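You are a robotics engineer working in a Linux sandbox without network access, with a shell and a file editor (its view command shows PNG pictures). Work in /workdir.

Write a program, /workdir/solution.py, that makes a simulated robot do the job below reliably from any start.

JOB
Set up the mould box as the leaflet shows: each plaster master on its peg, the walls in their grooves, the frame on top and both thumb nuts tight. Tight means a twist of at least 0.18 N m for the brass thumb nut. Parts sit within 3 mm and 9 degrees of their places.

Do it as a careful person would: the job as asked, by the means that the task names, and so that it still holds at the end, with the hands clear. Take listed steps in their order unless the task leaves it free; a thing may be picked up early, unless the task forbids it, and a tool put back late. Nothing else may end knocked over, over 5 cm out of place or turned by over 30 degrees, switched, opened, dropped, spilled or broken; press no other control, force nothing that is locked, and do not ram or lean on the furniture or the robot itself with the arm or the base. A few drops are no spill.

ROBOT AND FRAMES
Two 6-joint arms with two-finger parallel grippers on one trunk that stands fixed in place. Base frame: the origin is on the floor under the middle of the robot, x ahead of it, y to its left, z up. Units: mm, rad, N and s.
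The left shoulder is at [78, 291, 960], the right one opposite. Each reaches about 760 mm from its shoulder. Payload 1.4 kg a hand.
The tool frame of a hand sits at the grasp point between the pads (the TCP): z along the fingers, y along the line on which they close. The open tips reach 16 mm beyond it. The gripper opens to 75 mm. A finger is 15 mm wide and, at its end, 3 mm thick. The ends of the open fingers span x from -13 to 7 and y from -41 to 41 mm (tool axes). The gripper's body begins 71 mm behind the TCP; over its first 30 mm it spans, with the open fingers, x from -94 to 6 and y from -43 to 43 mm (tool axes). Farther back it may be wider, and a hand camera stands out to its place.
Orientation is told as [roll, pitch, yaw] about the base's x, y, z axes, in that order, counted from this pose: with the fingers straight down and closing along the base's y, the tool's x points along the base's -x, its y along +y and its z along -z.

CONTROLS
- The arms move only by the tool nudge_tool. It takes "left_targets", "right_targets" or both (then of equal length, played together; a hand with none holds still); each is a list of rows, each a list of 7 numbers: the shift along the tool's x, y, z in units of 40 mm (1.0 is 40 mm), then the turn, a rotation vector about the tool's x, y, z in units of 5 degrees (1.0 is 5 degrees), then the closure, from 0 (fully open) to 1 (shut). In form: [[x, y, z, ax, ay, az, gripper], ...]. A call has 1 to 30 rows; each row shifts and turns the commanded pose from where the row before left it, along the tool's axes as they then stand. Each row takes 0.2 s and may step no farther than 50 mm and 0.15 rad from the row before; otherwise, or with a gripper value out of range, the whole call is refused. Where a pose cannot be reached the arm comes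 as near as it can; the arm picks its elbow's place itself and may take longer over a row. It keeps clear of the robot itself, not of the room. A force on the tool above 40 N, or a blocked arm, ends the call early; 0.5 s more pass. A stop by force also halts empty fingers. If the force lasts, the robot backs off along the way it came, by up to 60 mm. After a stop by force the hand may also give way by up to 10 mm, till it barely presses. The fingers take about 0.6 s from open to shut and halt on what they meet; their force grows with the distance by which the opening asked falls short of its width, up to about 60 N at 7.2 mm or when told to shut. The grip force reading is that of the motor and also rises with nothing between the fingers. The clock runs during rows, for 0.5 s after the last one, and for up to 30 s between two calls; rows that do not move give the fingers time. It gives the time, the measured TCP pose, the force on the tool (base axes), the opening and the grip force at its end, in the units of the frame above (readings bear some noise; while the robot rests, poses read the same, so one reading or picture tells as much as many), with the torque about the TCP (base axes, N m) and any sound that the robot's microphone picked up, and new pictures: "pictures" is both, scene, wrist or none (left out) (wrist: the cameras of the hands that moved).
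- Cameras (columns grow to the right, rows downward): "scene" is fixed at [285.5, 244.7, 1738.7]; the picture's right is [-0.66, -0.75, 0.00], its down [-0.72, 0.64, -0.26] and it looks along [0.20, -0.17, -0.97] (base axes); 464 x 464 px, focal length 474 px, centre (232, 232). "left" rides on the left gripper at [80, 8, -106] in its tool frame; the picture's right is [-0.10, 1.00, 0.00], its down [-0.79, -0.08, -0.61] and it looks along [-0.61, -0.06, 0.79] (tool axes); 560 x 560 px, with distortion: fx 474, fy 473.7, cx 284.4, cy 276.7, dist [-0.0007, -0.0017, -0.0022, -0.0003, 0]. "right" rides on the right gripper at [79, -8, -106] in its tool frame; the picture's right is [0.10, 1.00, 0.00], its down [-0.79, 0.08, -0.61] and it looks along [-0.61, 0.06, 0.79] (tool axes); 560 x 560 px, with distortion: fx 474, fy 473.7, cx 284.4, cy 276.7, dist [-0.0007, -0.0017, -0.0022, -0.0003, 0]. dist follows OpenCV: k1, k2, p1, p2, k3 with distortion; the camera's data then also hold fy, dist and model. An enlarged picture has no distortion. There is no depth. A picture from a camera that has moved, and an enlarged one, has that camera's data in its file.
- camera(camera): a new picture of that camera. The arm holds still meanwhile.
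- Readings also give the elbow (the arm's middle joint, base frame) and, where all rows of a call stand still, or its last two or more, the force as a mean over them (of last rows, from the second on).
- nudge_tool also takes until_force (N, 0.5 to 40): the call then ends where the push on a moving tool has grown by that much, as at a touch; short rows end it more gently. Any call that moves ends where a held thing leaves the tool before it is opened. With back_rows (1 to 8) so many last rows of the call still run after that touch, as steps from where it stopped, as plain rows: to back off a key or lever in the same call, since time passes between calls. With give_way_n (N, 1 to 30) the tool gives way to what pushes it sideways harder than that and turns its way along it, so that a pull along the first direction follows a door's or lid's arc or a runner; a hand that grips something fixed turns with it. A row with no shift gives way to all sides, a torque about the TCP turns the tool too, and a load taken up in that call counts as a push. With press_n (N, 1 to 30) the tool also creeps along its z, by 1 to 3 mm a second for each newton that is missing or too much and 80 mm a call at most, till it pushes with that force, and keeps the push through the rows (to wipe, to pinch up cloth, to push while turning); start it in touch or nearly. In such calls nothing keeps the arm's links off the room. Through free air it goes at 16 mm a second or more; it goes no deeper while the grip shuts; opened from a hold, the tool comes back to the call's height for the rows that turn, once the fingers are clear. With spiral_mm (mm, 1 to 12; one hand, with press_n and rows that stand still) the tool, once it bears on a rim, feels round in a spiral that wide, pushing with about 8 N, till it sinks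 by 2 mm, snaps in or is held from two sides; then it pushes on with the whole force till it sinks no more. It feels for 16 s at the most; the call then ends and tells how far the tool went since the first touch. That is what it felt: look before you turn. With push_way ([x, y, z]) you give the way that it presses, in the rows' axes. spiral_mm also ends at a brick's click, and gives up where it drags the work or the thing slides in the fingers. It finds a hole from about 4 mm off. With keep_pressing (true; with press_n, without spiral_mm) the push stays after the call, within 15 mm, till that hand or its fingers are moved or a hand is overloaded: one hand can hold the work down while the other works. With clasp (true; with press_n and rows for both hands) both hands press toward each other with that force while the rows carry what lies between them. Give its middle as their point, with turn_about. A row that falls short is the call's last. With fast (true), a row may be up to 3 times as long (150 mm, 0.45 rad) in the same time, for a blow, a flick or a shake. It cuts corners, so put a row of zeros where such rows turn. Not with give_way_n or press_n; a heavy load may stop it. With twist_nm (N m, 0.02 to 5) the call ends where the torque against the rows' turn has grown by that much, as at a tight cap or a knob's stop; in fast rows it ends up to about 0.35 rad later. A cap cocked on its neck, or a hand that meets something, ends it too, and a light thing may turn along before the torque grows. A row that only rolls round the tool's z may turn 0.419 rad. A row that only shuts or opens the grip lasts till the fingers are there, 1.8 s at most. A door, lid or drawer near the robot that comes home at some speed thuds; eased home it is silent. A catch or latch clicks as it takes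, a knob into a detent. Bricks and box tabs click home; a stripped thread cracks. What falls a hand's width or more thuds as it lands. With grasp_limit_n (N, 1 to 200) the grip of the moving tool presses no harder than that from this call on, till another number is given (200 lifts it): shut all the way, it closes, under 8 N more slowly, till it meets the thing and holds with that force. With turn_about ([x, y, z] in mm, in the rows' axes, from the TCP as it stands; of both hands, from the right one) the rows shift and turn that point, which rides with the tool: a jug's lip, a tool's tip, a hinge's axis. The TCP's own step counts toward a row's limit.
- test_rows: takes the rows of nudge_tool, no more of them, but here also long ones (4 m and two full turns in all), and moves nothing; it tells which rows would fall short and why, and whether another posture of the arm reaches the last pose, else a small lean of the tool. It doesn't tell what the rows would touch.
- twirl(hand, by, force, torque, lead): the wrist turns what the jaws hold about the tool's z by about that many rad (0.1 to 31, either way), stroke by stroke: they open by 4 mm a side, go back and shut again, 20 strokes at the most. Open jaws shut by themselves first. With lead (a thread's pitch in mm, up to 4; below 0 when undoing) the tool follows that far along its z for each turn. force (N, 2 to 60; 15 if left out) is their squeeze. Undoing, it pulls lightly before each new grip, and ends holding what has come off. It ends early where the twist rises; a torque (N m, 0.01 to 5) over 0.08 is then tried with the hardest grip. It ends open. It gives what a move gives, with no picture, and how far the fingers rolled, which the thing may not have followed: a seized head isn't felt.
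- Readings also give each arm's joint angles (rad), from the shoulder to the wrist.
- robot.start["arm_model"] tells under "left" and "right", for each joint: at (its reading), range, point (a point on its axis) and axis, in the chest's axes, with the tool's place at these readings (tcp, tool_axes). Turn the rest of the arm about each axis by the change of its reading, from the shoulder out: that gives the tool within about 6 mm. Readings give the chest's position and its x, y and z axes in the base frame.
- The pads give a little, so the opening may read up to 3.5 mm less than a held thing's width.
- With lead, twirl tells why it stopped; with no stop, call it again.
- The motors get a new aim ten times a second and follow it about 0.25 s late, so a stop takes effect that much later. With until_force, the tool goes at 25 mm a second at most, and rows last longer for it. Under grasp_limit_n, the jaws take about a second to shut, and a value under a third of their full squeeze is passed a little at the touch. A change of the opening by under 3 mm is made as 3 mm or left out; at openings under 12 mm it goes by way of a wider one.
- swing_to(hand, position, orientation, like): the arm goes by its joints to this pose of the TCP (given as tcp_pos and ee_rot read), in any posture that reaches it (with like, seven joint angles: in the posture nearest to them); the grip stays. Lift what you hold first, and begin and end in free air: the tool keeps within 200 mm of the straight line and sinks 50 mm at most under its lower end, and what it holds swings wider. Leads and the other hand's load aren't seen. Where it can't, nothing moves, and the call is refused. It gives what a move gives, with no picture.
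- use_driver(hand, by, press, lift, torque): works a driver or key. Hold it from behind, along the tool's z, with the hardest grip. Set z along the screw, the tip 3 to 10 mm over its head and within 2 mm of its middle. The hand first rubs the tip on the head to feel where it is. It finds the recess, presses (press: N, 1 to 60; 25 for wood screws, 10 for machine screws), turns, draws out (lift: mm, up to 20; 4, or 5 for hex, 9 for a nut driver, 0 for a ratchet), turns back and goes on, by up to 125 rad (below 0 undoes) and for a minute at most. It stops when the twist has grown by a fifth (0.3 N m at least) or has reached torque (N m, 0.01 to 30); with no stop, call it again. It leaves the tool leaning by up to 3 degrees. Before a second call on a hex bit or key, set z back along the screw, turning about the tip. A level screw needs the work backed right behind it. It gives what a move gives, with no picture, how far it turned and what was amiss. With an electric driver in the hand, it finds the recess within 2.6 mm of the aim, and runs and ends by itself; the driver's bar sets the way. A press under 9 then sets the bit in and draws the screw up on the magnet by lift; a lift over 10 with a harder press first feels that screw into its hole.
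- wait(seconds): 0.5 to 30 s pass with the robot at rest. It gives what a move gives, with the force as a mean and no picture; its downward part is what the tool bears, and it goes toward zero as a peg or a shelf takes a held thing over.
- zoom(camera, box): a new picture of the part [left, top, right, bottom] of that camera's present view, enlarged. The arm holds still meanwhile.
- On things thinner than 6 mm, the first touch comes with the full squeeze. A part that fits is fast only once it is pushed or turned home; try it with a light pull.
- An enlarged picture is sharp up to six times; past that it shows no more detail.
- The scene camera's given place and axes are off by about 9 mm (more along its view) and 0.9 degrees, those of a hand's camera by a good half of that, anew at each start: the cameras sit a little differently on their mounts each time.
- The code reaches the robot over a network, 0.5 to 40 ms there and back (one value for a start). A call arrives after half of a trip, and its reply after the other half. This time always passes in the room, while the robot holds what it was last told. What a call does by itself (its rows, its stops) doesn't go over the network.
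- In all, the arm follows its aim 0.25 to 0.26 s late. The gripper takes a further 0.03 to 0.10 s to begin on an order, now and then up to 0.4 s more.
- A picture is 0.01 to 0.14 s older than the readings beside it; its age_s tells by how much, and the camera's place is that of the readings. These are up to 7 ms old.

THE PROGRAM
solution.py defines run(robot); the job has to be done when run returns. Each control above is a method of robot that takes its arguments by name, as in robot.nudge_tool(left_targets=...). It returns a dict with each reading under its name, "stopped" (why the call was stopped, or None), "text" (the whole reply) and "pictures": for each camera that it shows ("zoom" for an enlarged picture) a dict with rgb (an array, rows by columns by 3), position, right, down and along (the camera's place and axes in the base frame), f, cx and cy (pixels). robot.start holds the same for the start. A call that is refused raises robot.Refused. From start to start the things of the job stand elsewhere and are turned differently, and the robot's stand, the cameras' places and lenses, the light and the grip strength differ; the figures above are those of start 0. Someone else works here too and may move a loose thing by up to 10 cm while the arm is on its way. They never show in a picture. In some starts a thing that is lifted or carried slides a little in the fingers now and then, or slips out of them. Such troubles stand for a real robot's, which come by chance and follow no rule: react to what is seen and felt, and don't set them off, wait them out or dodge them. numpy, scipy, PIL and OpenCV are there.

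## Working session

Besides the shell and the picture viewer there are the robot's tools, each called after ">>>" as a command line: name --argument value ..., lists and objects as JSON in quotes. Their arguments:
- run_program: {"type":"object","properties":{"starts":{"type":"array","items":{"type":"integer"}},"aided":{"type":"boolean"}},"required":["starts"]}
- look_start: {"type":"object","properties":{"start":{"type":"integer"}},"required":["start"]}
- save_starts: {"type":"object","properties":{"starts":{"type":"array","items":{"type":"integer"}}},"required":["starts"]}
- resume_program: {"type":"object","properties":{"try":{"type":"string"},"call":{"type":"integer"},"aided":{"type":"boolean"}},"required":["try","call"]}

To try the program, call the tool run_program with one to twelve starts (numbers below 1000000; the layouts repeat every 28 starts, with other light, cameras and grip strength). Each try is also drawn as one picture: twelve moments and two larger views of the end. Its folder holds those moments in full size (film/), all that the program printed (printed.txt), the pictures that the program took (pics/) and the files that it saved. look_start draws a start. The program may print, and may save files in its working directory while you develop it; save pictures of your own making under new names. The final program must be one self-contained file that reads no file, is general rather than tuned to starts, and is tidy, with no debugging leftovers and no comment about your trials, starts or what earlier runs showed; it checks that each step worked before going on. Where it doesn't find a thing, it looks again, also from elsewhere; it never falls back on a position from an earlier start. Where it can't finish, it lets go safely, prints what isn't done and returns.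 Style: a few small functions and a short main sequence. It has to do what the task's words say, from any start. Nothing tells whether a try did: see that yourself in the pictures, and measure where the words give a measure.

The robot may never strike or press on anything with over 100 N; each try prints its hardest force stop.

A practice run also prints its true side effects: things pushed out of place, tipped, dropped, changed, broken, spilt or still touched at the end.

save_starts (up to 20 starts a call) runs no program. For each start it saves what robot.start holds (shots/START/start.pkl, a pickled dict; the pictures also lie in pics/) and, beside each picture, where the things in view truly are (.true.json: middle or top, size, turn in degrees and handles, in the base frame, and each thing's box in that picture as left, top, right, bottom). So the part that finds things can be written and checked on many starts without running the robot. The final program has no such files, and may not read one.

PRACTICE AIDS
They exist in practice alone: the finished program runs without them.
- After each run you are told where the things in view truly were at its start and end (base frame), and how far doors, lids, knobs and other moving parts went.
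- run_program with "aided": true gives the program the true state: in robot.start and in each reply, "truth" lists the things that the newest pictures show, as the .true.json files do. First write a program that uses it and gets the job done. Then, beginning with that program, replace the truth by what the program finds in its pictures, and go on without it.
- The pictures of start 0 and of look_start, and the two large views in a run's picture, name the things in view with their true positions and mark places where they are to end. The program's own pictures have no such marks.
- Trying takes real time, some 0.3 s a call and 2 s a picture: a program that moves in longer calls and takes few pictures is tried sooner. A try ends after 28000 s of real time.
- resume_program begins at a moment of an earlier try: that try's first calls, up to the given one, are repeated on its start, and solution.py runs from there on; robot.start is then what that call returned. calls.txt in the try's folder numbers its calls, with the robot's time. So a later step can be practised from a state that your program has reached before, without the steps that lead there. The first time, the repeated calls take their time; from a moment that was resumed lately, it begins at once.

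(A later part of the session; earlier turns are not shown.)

View /workdir/v/a.png

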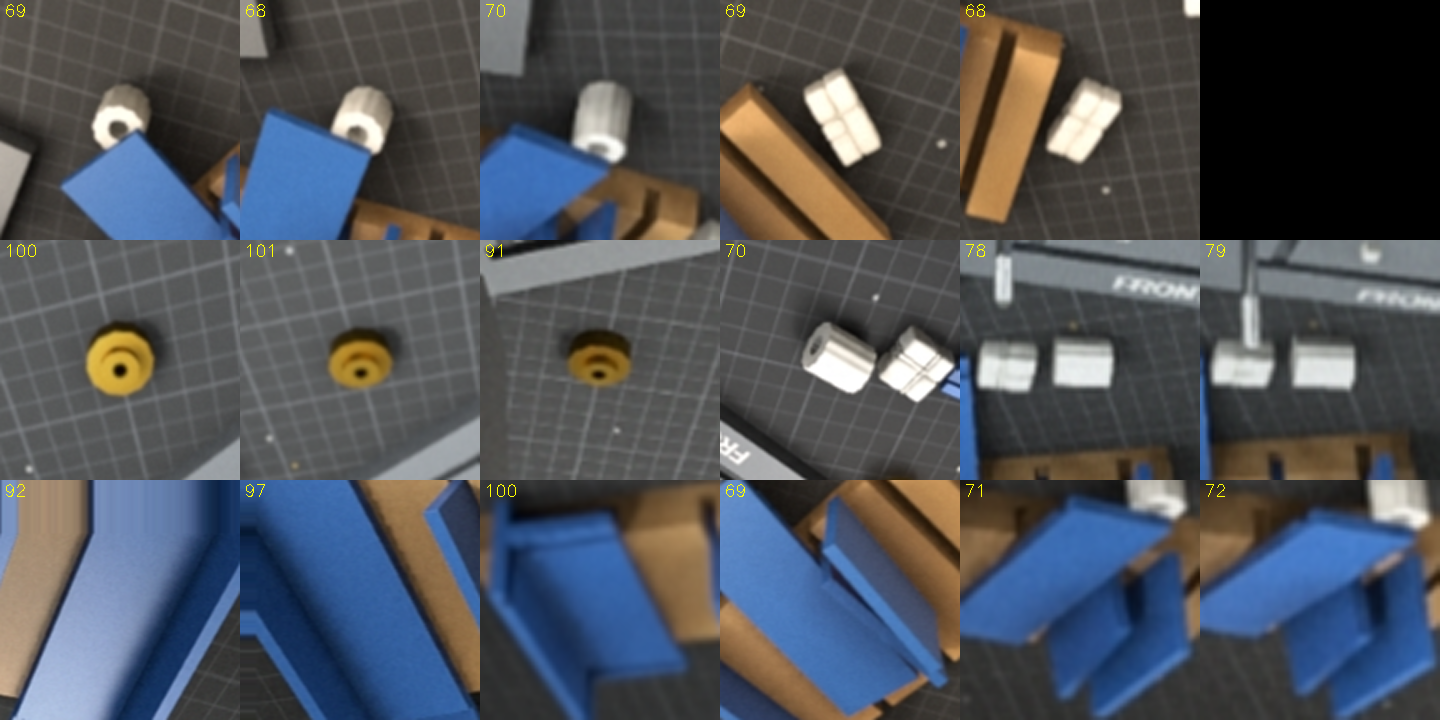

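```bash
cd /workdir && wc -l src/*.py && cat src/a_base.py src/b_view.py src/c_shape.py
```

```text
   114 src/a_base.py
   182 src/b_view.py
   263 src/c_shape.py
   250 src/d_hand.py
    67 src/dbg.py
   122 src/e_find.py
   236 src/f_bench.py
   215 src/g_plan.py
   344 src/h_skills.py
    92 src/h_znuts.py
   164 src/i_main.py
  2049 total
"""Sets up the mould box: masters on their pegs, walls, frame and thumb nuts.

All places are in the frame of the cutting mat, whose grid tells each wrist picture's true pose.
"""
import collections
import contextlib
import copy
import functools
import itertools

import cv2
import numpy as np
from numpy.linalg import inv
from scipy import fft
from scipy.optimize import linear_sum_assignment
from scipy.spatial import ConvexHull, cKDTree
from scipy.spatial.transform import Rotation

TABLE = 740.0
MAT = 740.3
PITCH = 12.7
UP = np.array([0.0, 0.0, 1.0])
DOWN = np.diag([-1.0, 1.0, -1.0])


class Trouble(Exception):
    """A step could not be done."""


class Lost(Trouble):
    """A thing is not where it was."""


def expect(holds, otherwise, kind=Trouble):
    if not holds:
        raise kind(otherwise)


def best(fits):
    return max(fits, key=lambda found: found[1])


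# ---------------------------------------------------------------- poses

def rot(vector):
    return cv2.Rodrigues(np.array(vector, float))[0]


def rotvec(R):
    return Rotation.from_matrix(R).as_rotvec()


def pose(p=(0, 0, 0), R=np.eye(3)):
    T = np.eye(4)
    T[:3, :3], T[:3, 3] = R, p
    return T


def flat(x, y, yaw=0.0, z=TABLE):
    """The pose of a thing that stands level, or an array of such poses."""
    x, y, c, s, z, o = np.broadcast_arrays(x, y, np.cos(yaw), np.sin(yaw), z, 0.0)
    return np.moveaxis([[c, -s, o, x], [s, c, o, y], [o, o, o + 1, z], [o, o, o, o + 1]], (0, 1), (-2, -1))


def spun(axis, angle):
    """A pose turned about axis 0, 1 or 2, or an array of such poses."""
    order = [*np.roll(range(3), axis + 1), 3]
    return flat(0, 0, angle, 0)[..., order, :][..., order]


def downward(p, yaw, lean=0.0):
    """A tool pose; a lean above zero points the fingers away from the camera's side."""
    return pose(p, rot(UP * yaw) @ rot([0, -lean, 0]) @ DOWN)


def at(T, points):
    return np.asarray(points, float) @ T[:3, :3].T + T[:3, 3]


def raised(T, dz):
    return pose(UP * dz) @ T


def nudged(T, step):
    """T shifted and turned along its own axes."""
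    return T @ pose(step[:3], rot(step[3:]))


def gap(A, B):
    """The shift and the turn from A to B, in the mat's axes."""
    return np.r_[B[:3, 3] - A[:3, 3], rotvec(B[:3, :3] @ A[:3, :3].T)]


def jacobian(pose_of, count):
    """How a pose shifts and turns with each of the numbers that it depends on, near zero."""
    return np.array([gap(pose_of(0 * e), pose_of(e)) * 1e4 for e in 1e-4 * np.eye(count)]).T


def yaw_of(T):
    return np.arctan2(-T[..., 0, 1], T[..., 1, 1])


def levelled(T, z):
    return flat(*T[:2, 3], yaw_of(T), z)


def wrap(x, period=2 * np.pi):
    return x - np.round(x / period) * period


def norm(v):
    return np.linalg.norm(v, axis=-1)


# ---------------------------------------------------------------- pictures

class View:
    """A picture, its lens and its camera's pose T."""

    def __init__(self, picture):
        self.rgb = picture["rgb"]
        self.f = picture["f"]
        self.K = np.array([[self.f, 0, picture["cx"] - 0.5],
                           [0, picture.get("fy", self.f), picture["cy"] - 0.5], [0, 0, 1]])
        self.dist = np.array(picture.get("dist", np.zeros(5)), float)
        axes = np.array([picture["right"], picture["down"], picture["along"]]).T
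        self.T = pose(picture["position"], Rotation.from_matrix(axes).as_matrix())
        blurred = cv2.GaussianBlur(self.rgb.astype("f4"), (0, 0), 0.7)
        self.smooth = cv2.morphologyEx(blurred, cv2.MORPH_OPEN, cv2.getStructuringElement(cv2.MORPH_ELLIPSE, (5, 5)))
        self.hand, self.lines = [], np.zeros((0, 3))

    def hide_hand(self, mount, width, load=()):
        """Notes what the fingers, their rail and the solids of a load hide."""
        solids = [at(inv(mount), s) for s in [CORNERS * [67, 120, 20] + [-45.5, 0, -89.5], *finger_solids(width, FINGER_BACK, 1), *load]]
        self.hand = [hull_planes(solid) for solid in solids]
        self.clear = np.pad(np.ones((548, 548), "f4"), 6)
        for solid in solids:
            cv2.fillConvexPoly(self.clear, cv2.convexHull(self.pixels(solid).astype("i4")), 0)
        self.clear = cv2.erode(self.clear, np.ones((9, 9)))

    def shows(self, points, solids=()):
        local = at(inv(self.T), points)
        shown = (abs(self.pixels(local) - 279.5) < 273).all(1) & (local[:, 2] > 20)
        shown[shown] = ~hidden(np.zeros(3), local[shown], self.hand) & ~hidden(self.T[:3, 3], points[shown], solids)
        return shown

    def rays(self, pixels):
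        p = cv2.undistortPoints(np.asarray(pixels, float).reshape(-1, 1, 2), self.K, self.dist)
        return np.c_[p.reshape(-1, 2), np.ones(len(p))]

    def pixels(self, points):
        """Where points, given in the camera's axes, show."""
        depth = np.maximum(points[..., 2], 5.0)
        x, y = points[..., 0] / depth, points[..., 1] / depth
        k1, k2, p1, p2, _ = self.dist
        r = np.minimum(x * x + y * y, 2)
        k = 1 + k1 * r + k2 * r * r
        bent = np.stack([x * k + 2 * p1 * x * y + p2 * (r + 2 * x * x),
                         y * k + p1 * (r + 2 * y * y) + 2 * p2 * x * y], -1)
        return bent * np.diag(self.K)[:2] + self.K[:2, 2]

    def project(self, points):
        return self.pixels(at(inv(self.T), points))

    def ground(self, pixels, z=TABLE):
        d = self.rays(pixels) @ self.T[:3, :3].T
        return self.T[:3, 3] + d * ((z - self.T[2, 3]) / np.minimum(d[:, 2:], -1e-3))

    def sample(self, image, pixels):
        p = np.asarray(pixels, np.float32)
        grid = p.reshape(len(p), -1, 2)
        found = cv2.remap(image, grid, None, cv2.INTER_LINEAR, borderMode=cv2.BORDER_REPLICATE)
        return found.reshape(p.shape[:-1] + image.shape[2:])


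def line_bits(rgb):
    """Short straight pieces of the mat's lines: middle, direction, strength and length."""
    g = cv2.GaussianBlur(np.log(rgb.astype("f4").mean(2) + 12), (0, 0), 1.3)
    gy, gx = np.gradient(g)
    gxy, gxx = np.gradient(gx)
    gyy = np.gradient(gy, axis=0)
    half = np.hypot((gxx - gyy) / 2, gxy)
    across, along = (gxx + gyy) / 2 - half, (gxx + gyy) / 2 + half
    angle = 0.5 * np.arctan2(-2 * gxy, gyy - gxx)
    nx, ny = np.cos(angle), np.sin(angle)
    t = -(gx * nx + gy * ny) / np.minimum(across, -1e-6)
    colour = cv2.GaussianBlur(rgb.astype("f4"), (0, 0), 2)
    ridge = (across < -0.004) & (abs(along) < -0.25 * across) & (np.maximum(abs(t * nx), abs(t * ny)) < 0.55)
    ridge &= np.ptp(colour, axis=2) < 0.35 * colour.max(2) + 4
    ridge[:4] = ridge[-4:] = ridge[:, :4] = ridge[:, -4:] = False
    label = cv2.connectedComponents(ridge.astype("u1"))[1]
    v, u = np.nonzero(label)
    bit = np.unique(label[v, u] * 1000 + u // 24 * 30 + v // 24, return_inverse=True)[1]
    count = np.bincount(bit)

    def mean(values):
        return np.bincount(bit, values) / count

    x, y = u + (t * nx)[v, u], v + (t * ny)[v, u]
    dx, dy = x - mean(x)[bit], y - mean(y)[bit]
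    xx, yy, xy = mean(dx * dx), mean(dy * dy), mean(dx * dy)
    slope = 0.5 * np.arctan2(2 * xy, xx - yy)
    keep = (count >= 4) & ((xx + yy) / 2 - np.hypot((xx - yy) / 2, xy) < 0.15)
    return (np.c_[mean(x), mean(y)][keep], np.c_[np.cos(slope), np.sin(slope)][keep],
            mean(-across[v, u])[keep], count[keep])


class Grid:
    """The mat's lines as one picture shows them, and the camera pose R, C that lays them on the grid."""

    def __init__(self, view):
        self.f, self.R, self.C = view.f, view.T[:3, :3].copy(), view.T[:3, 3].copy()
        pixels, tangent, strength, count = line_bits(view.rgb)
        rays = view.rays(pixels)
        normal = np.cross(rays, view.rays(pixels + tangent) - rays) @ self.R.T
        d = rays @ self.R.T
        coarse = (self.C[2] - MAT) * norm(d) / np.maximum(d[:, 2] ** 2, 1e-6) / self.f
        weight = np.minimum(strength / 0.02, 1) * np.minimum(count / 12, 1) * (d[:, 2] < -0.15) * (coarse < 2)
        angle = np.arctan2(normal[:, 1], normal[:, 0])
        turn = np.angle((weight * np.exp(4j * angle)).sum()) / 4
        self.R = rot(-UP * turn) @ self.R
        keep = (weight > 0) & (np.cos(4 * (angle - turn)) > 0.6)
        self.family = (np.cos(2 * (angle - turn)) < 0).astype(int)[keep]
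        self.rays, self.weight, self.strength = rays[keep], weight[keep], strength[keep]

    def places(self):
        """Each bit's coordinate across its line, its derivatives by the pose, and its scatter."""
        d, height = self.rays @ self.R.T, self.C[2] - MAT
        slope = d[np.arange(len(d)), self.family] / -d[:, 2]
        by_shift = np.eye(3)[self.family]
        by_shift[:, 2] = slope
        by_ray = by_shift * (height / -d[:, 2:])
        scatter = np.hypot(norm((by_ray @ self.R)[:, :2]) / self.f / 2, 0.3)
        return self.C[self.family] + height * slope, np.c_[by_shift, np.cross(d, by_ray)], scatter

    def improve(self, miss, J, weight, scale, damping):
        w = weight / (1 + (miss / scale) ** 2) ** 2
        H = (J.T * w) @ J
        step = -np.linalg.solve(H + np.diag([1e-2] * 3 + [damping] * 3), (J.T * w) @ miss)
        self.C, self.R = self.C + step[:3], rot(step[3:]) @ self.R
        return H

    def fit_spacing(self):
        """Tilt and height from the spacing of ever more distant pairs of bits."""
        d = self.rays @ self.R.T
        tree = cKDTree(np.c_[d[:, :2] * (self.C[2] - MAT) / -d[:, 2:], self.family * 1e4])
        for radius in (20, 40, 80, 160):
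            pairs = tree.query_pairs(radius, output_type="ndarray")
            a, b = np.random.default_rng(0).permutation(pairs)[:4000].T
            for scale in (5, 3, 2, 1.5):
                x, J, scatter = self.places()
                s = np.hypot(scatter[a], scatter[b])
                self.improve(wrap(x[a] - x[b], PITCH) / s, (J[a] - J[b]) / s[:, None],
                             self.weight[a] * self.weight[b], scale, 1e3)

    def fit_lines(self):
        """The whole pose; returns its information matrix and which bits lie on lines."""
        x, J, scatter = self.places()
        phase = self.weight / scatter ** 2 * np.exp(2j * np.pi * x / PITCH)
        for k in (0, 1):
            self.C[k] -= np.angle(phase[self.family == k].sum()) / (2 * np.pi) * PITCH
        for scale in (4, 3, 2.5, 2, 2):
            x, J, scatter = self.places()
            miss = wrap(x, PITCH) / scatter
            H = self.improve(miss, J / scatter[:, None], self.weight, scale, 1e-2)
        return H, abs(miss) < 2

    def count_lines(self, good, guess):
        """Every fourth line is bold: that and the guessed place tell which line is which."""
        line = np.round(self.places()[0] / PITCH) % 4
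        for k in (0, 1):
            sets = [self.strength[good & (self.family == k) & (line == j)] for j in range(4)]
            bold = np.array([np.minimum(s, 0.08).mean() if len(s) > 3 else np.nan for s in sets])
            clear = not np.isnan(bold).any() and bold.max() > 1.2 * np.sort(bold)[-2]
            if clear:
                self.C[k] -= np.argmax(bold) * PITCH
            self.C[k] = guess[k] + wrap(self.C[k] - guess[k], PITCH * (4 if clear else 1))


def mat_pose(view):
    """The camera's true pose near view.T and its information matrix, or None if too little grid shows."""
    grid = Grid(view)
    if np.bincount(grid.family, minlength=2).min() < 12:
        return None
    grid.fit_spacing()
    H, good = grid.fit_lines()
    grid.count_lines(good, view.T[:3, 3])
    view.grid = (int(good.sum()), round(float(grid.weight[good].sum() / grid.weight.sum()), 2))  #dbg
    if good.sum() < 40 or grid.weight[good].sum() < 0.5 * grid.weight.sum():
        return None
    d = grid.rays @ grid.R.T
    places = grid.C[:2] + d[:, :2] * (grid.C[2] - MAT) / -d[:, 2:]
    view.lines = np.c_[places, grid.family][good & (grid.weight > 0.15)]
    return pose(grid.C, grid.R), H


# ---------------------------------------------------------------- shapes

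GREY = np.array([[1, 1, 1]]) / 3
PLASTER = np.array([[1, 1, 1], [6, 0, -6], [-0.4, -0.4, -0.4]]) / 3
BLUE = np.array([[0, 0, 1], [-1, 0, 1]])
BRASS = np.array([[0.5, 0.5, 0], [0.7, 0.5, -1.2], [0, 0.8, -1.4], [-0.2, -0.2, 0]])
WOOD = np.array([[1, 0, -1]])
METAL = np.array([[1, 1, 1], [-0.5, -0.5, -0.5]]) / 3
CORNERS = np.array(list(itertools.product((-1, 1), repeat=3)))


def oblong(a, b):
    return [(-a, -b), (a, -b), (a, b), (-a, b)]


def ring(radius, count, x=0.0):
    turn = (np.arange(count) + 0.5) * 2 * np.pi / count
    return np.c_[x + radius * np.cos(turn), radius * np.sin(turn)]


def mirrored(half):
    """An outline from its half at x > 0."""
    return [*half, *[(-x, y) for x, y in half[::-1]]]


def block(a, b, low, high, x=0.0, y=0.0):
    """A box as its middle and its half sizes."""
    return np.array([[x, y, (low + high) / 2], [a, b, (high - low) / 2]])


def segment(a, b, out, first, second):
    """Points along an edge, each with its direction, its outward side and its two faces' normals."""
    a, b = np.array(a, float), np.array(b, float)
    length = norm(b - a)
    count = int(np.clip(length / 1.5, 1, 12 + length / 5))
    share = 0.5 + (np.arange(count) - (count - 1) / 2) / count * max(1 - 1.5 / length, 0)
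    return [np.array([a + s * (b - a), (b - a) / length, out, first, second]) for s in share]


def prism(outline, high, low=None):
    """The edges of an upright prism with an anticlockwise outline; without low, of its top alone."""
    corner = np.c_[outline, np.zeros(len(outline))]
    after = np.roll(corner, -1, 0)
    side = np.cross(after - corner, UP) / norm(after - corner)[:, None]
    edges = [e for a, b, n in zip(corner, after, side) for e in segment(a + UP * high, b + UP * high, n, UP, n)]
    for a, b, n, before in zip(corner, after, side, np.roll(side, 1, 0)) if low is not None else ():
        edges += segment(a + UP * low, b + UP * low, -UP, -UP, n)
        edges += segment(a + UP * low, a + UP * high, n + before, before, n)
    return edges


def skin(box, step=5.0):
    """Points on the top and the sides of a box."""
    axes = [np.linspace(-1, 1, int(2 * half / step) + 2) for half in box[1]]
    points = np.stack(np.meshgrid(*axes), -1).reshape(-1, 3)
    return box[0] + box[1] * points[(abs(points[:, :2]).max(1) == 1) | (points[:, 2] == 1)]


class Shape:
    """Edges that show in pictures, the colours that tell them, and boxes that stand for the bulk.

    Plain edges show from all sides, rim edges only where they bound the shape's outline.
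    """

    def __init__(self, plain, rim, boxes, colours, period, rough=0.0):
        self.edges, self.rim = np.array(plain + rim), np.arange(len(plain + rim)) >= len(plain)
        self.boxes, self.colours, self.period, self.rough = np.array(boxes), colours, period, rough
        corners = (self.boxes[:, None, 0] + self.boxes[:, None, 1] * CORNERS).reshape(-1, 3)
        self.size, self.skin = corners.max(0), np.concatenate([skin(box) for box in self.boxes])


def wall_shape(outline, half):
    """The short edges at a wall's ends count several times, since they alone tell its height in the hand."""
    top, flanks = prism(outline, 44), prism(oblong(half, 3), 44, 0)[len(prism(oblong(half, 3), 44)):]
    top, flanks = (edges + 3 * [e for e in edges if abs(e[1, 1]) > 0.9 and abs(e[0, 0]) > half - 1] for edges in (top, flanks))
    return top, flanks, [block(half, 3, 0, 44)], BLUE


def plaster(outlines, boxes, period):
    """The masters' edges are rounded, so their outline lies a little inside their boxes."""
    return Shape([], sum((prism(o, high - 0.5, low + 0.5) for o, low, high in outlines), []), boxes, PLASTER, period, 0.4)


GROOVE_FLOOR, PLATE_TOP, PEG_TOP, WALL_TOP, FRAME_TOP, STUD_TOP = 8.0, 14.0, 20.0, 52.0, 58.0, 72.0
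STUD_X, THREAD, REST_TOP, SLOT_FLOOR, SLOTS = 81.0, 6.0, 14.0, 5.0, (63, 21, -21, -63)
GROOVE = mirrored([(68.5, -42.5), (68.5, -35.5), (62.5, -35.5), (62.5, 35.5), (68.5, 35.5), (68.5, 42.5)])
NOTCHED = mirrored([(55.5, -3), (55.5, -0.5), (62.5, -0.5), (62.5, -3), (68, -3), (68, 3)])
PLATE = Shape(prism(oblong(98, 62), 14) + prism(GROOVE[::-1], 14) + prism(oblong(55.5, 35.5), 14), [],
              [block(98, 62, 0, 14), block(3, 3, 14, 72, -81), block(3, 3, 14, 72, 81)], GREY, 2 * np.pi)
LONG_WALL = Shape(*wall_shape(NOTCHED, 68), 2 * np.pi)
SHORT_WALL = Shape(*wall_shape(oblong(38, 3), 38), np.pi)
FRAME = Shape(prism(mirrored([(68, -46), (68, -15), (92, -15), (92, 15), (68, 15), (68, 46)]), 6)
              + prism(oblong(53, 33)[::-1], 6) + prism(ring(3.75, 8, 81)[::-1], 6) + prism(ring(3.75, 8, -81)[::-1], 6), [],
              [block(68, 6.5, 0, 6, 0, 39.5 * s) for s in (1, -1)] + [block(7.5, 46, 0, 6, 60.5 * s) for s in (1, -1)]
              + [block(12, 15, 0, 6, 80 * s) for s in (1, -1)], METAL, np.pi)
NUT = Shape(prism(ring(14, 12), 15) + prism(ring(3.4, 8)[::-1], 15), [], [block(12, 12, 0, 15)], BRASS, np.pi / 6)
HOLDER = Shape(prism(oblong(50, 85), 19), [], [block(50, 85, 0, 19)], WOOD, np.pi)
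REST = Shape(prism(oblong(66, 6), 5), [], [block(6, 50, 0, 14, 60 * s) for s in (1, -1)] + [block(66, 6, 0, 5)], WOOD, np.pi)
WALL_BLOCK = plaster([(oblong(18.6, 6.1), 0, 19)], [block(19, 6.5, 0, 19)], np.pi)
DOUBLE_STEP = plaster([(oblong(12.1, 12.1), 0, 12), (np.add(oblong(12.1, 5.85), (0, 6.25)), 11, 22)],
                      [block(12.5, 12.5, 0, 12), block(12.5, 6.25, 12, 22, 0, 6.25)], 2 * np.pi)
COLUMN = Shape([], prism(ring(10.7, 48), 24, 0), [block(9, 9, 0, 24)], PLASTER, np.pi / 6, 0.3)
FLOOR = plaster([(oblong(12.1, 12.1), 0, 12)], [block(12.5, 12.5, 0, 12)], np.pi / 2)
SMALL_SHAPES = (WALL_BLOCK, DOUBLE_STEP, COLUMN, FLOOR, NUT)
KINDS = [("plate", PLATE), ("holder", HOLDER), ("rest", REST), ("frame", FRAME), *[("long wall", LONG_WALL)] * 2,
         *[("short wall", SHORT_WALL)] * 2, ("wall block", WALL_BLOCK), ("double step", DOUBLE_STEP), ("column", COLUMN),
         ("floor square", FLOOR), *[("thumb nut", NUT)] * 2]

FINGER_Z = np.array([16, 15, 10, 0, -10, -20, -30, -40, -57, -71])
FINGER_BACK = np.array([-5, -6, -10.9, -19.2, -25.4, -31.8, -36.7, -48, -75, -94])
FINGER_THICK = np.array([2.6, 2.8, 3.6, 5.45, 7.1, 11.1, 15.4, 19.5, 27, 30])


def finger_outline(width):
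    """The edges of the fingers as the hand's camera sees them."""
    edges = []
    for s in (1, -1):
        inner = np.c_[FINGER_BACK, np.zeros(10), FINGER_Z][5::-1]
        outer = np.c_[np.full(10, 6), FINGER_THICK, FINGER_Z][:8]
        line = (np.r_[inner, [[6, 0, 16]], outer] + [0, width / 2, 0]) * [1, s, 1]
        outs = [(0, -s, 0)] * 6 + [(1, 0, 1)] + [(0, s, 0)] * 7
        for a, b, out in zip(line, line[1:], outs):
            edges += segment(a, b, out, -UP, -UP)
    return Shape(edges, [], [block(0, 0, 0, 0)], -GREY, 0)


def finger_solids(width, backs, margin=0.0):
    """The corners of convex pieces that make up the fingers, in tool axes; behind the pads they stand farther apart."""
    levels = np.c_[FINGER_Z + margin, backs - margin, FINGER_THICK + margin]
    return [np.array([(x, s * (width / 2 + y), z) for z, back, thick in levels[part]
                      for x in (6 + margin, back) for y in (inner * margin, thick)])
            for s in (1, -1) for part, inner in ((slice(0, 5), -0.6), (slice(4, 7), -0.6), (slice(6, 10), 1.2))]


def hull_planes(corners):
    return np.unique(ConvexHull(corners).equations.round(4), axis=0)


def box_planes(T, box):
    normals = np.r_[T[:3, :3].T, -T[:3, :3].T]
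    return np.c_[normals, -normals @ at(T, box[0]) - np.tile(box[1], 2)]


def hidden(eye, points, solids, beyond=1.0):
    """Which points lie behind a solid, given by its planes."""
    found = np.zeros(len(points), bool)
    for planes in solids:
        rate, room = (points - eye) @ planes[:, :3].T, -(planes[:, :3] @ eye + planes[:, 3])
        t = room / np.where(abs(rate) < 1e-9, 1e-9, rate)
        found |= np.where(rate < 0, t, 0).max(1) < np.where(rate >= 0, t, beyond).min(1).clip(None, beyond)
    return found


# ---------------------------------------------------------------- laying shapes on pictures

def visible_edges(shape, T, view, solids):
    """Which edge points of a shape show in a view."""
    eye, P = at(inv(T), view.T[:3, 3]), shape.edges[:, 0]
    facing = np.einsum("nfk,nk->nf", shape.edges[:, 3:], eye - P) > 0
    shown = facing.any(1) & ~(shape.rim & facing.all(1))
    own = [box_planes(np.eye(4), box - [[0], [1.7]]) for box in shape.boxes]
    shown[shown & shape.rim] = ~hidden(eye, P[shown & shape.rim], own, 9)
    shown[shown] = view.shows(at(T, P[shown]), solids)
    return shown


def edge_pixels(shape, T, view, shown):
    """For edge points: their places, their pixels, the edge's direction and outward side there, and how it moves."""
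    P, along, out = at(T, shape.edges[shown, 0]), *(shape.edges[shown, k] @ T[:3, :3].T for k in (1, 2))
    u = view.project(P)
    tangent = view.project(P + along) - u
    tangent /= norm(tangent)[:, None] + 1e-9
    normal = tangent[:, ::-1] * [1, -1]
    moves = np.stack([((view.project(P + e * 0.1) - u) * normal).sum(1) * 10 for e in np.eye(3)], 1)
    sign = np.where((moves * out).sum(1) < 0, -1, 1)[:, None]
    return P, u, tangent, normal * sign, moves * sign


def contrast_of(drop, floor):
    """From 0 to 1, how clear a drop in colour is where the picture has a given brightness."""
    return np.maximum(drop, 0) / (np.maximum(drop, 0) + 0.15 * floor + 5)


def edge_misses(shape, T, view, shown, reach):
    """For edge points: their places, how their pixels move, the way (px) to the likeliest edge, its contrast."""
    P, u, tangent, normal, moves = edge_pixels(shape, T, view, shown)
    span = max(reach * np.median(norm(moves)), 2.0)
    step = max(0.5, span / 16)
    offsets = np.arange(-int(span / step) - 5, int(span / step) + 6) * step
    line = u[:, None] + offsets[:, None] * normal[:, None]
    profile = sum(view.sample(view.smooth, line + k * tangent[:, None]) for k in (-1.5, 0, 1.5)) / 3
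    level = profile.mean(2)
    tones = profile @ shape.colours.T
    drop = (tones[:, :-4] + tones[:, 1:-3] - tones[:, 3:-1] - tones[:, 4:]).max(2) / 2
    offsets, floor = offsets[3:-3], np.minimum(level[:, 1:-5], level[:, 5:-1])
    before, middle, after = drop[:, :-2], drop[:, 1:-1], drop[:, 2:]
    contrast = contrast_of(middle, floor)
    merit = contrast ** 2 * (middle >= before) * (middle >= after) * np.exp(-0.7 * (offsets / span) ** 2)
    best = np.arange(len(P)), merit.argmax(1)
    bend = np.minimum(before + after - 2 * middle, -1e-6)[best]
    miss = offsets[best[1]] + step * np.clip((before - after)[best] / (2 * bend), -1, 1)
    return P, moves, miss, contrast[best] * (merit[best] > 0), np.hypot(0.7, (0.1 + shape.rough) * norm(moves))


def fit(shape, T, views, spread, reach=4.0, solids=(), about=None, riders=()):
    """The pose near T that lays a shape on the views' edges, and which share of its edges is found there.

    The spread tells how far it may shift along and turn about the axes of the pose about.
    Riders (shape, place on it, solids that may hide it) move with it and count too.
    """
    about = T if about is None else about
    spread, held, change = np.array(spread, float), inv(about) @ T, np.zeros(6)
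    reaches = [r for r in reach * 0.6 ** np.arange(8) if r > 1.2] + [1.2, 1.0]
    for k, r in enumerate(reaches):
        if k in (0, len(reaches) - 2):
            sights = [(s, place, v, visible_edges(s, T @ place, v, hiding))
                      for s, place, hiding in [(shape, np.eye(4), solids), *riders] for v in views]
        found = [edge_misses(s, T @ place, v, shown, r) for s, place, v, shown in sights if shown.sum() > 3]
        if sum(len(f[0]) for f in found) < 12:
            return T, 0.0
        P, moves, miss, contrast, noise = map(np.concatenate, zip(*found))
        pivot = nudged(about, change)
        push = moves @ pivot[:3, :3]
        J = np.c_[push, np.cross(at(inv(pivot), P), push)] * spread
        step = np.zeros(6)
        for wide in (0.6, 0.35, 0.25):
            outlying = (miss - J @ step) / np.maximum(noise, wide * r * norm(moves))
            weight = 0.3 * (contrast / noise / (1 + outlying ** 2)) ** 2
            step = np.linalg.solve((J.T * weight) @ J + np.eye(6), (J.T * weight) @ miss - change / np.maximum(spread, 1e-9))
        change = change + step * spread
        T = nudged(about, change) @ held
    agrees = np.exp(-0.5 * ((miss - J @ step) / (1.3 * noise)) ** 2)
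    return T, float((agrees * np.minimum(contrast / 0.6, 1)).sum() / max(len(P), 28))


def scan(shape, T, views, reach, solids=()):
    """The pose within a reach and an eighth of a turn of T at which a small thing's outline stands out most."""
    steps = np.arange(-reach, reach + 1, 2.0)
    shifts, found = np.stack(np.meshgrid(steps, steps, [0]), -1).reshape(-1, 1, 3), []
    for U in T @ flat(0, 0, np.arange(-3, 4) * np.pi / 12 if shape.period > 1 else np.zeros(1), 0):
        contrasts = [np.zeros((len(shifts), 1))]
        for view, shown in ((view, visible_edges(shape, U, view, solids)) for view in views):
            if shown.sum() > 3:
                P, _, _, normal, moves = edge_pixels(shape, U, view, shown)
                u, across = view.project(P + shifts), normal * np.maximum(1.3 * norm(moves), 1.5)[:, None]
                inside, outside = (view.sample(view.smooth, u + s * across) for s in (-1, 1))
                contrasts.append(contrast_of(((inside - outside) @ shape.colours.T).max(2), np.minimum(inside, outside).mean(2)))
        score = np.hstack(contrasts).mean(1)
        found.append((pose(shifts[score.argmax(), 0]) @ U, score.max()))
    return best(found)[0]


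def true_mount(views, mount):
    """The camera's true place on the hand, from the open fingers' outline in the mean of several views."""
    mean = copy.copy(views[0])
    mean.smooth = (np.mean([np.log(v.smooth + 10) for v in views], axis=0) - 3) * 110
    mean.T, mean.hand, shape = mount, [], finger_outline(JAW)
    shifts = [mount[:3, :3] @ (x, y, 0) for x in (-6, 0, 6) for y in (-6, 0, 6)]
    fits = [fit(shape, pose(s), [mean], [5, 5, 5, 0.006, 0.006, 0.006], 6, about=mount) for s in shifts]
    T, score = best(fits)
    return inv(T) @ mount, score
```

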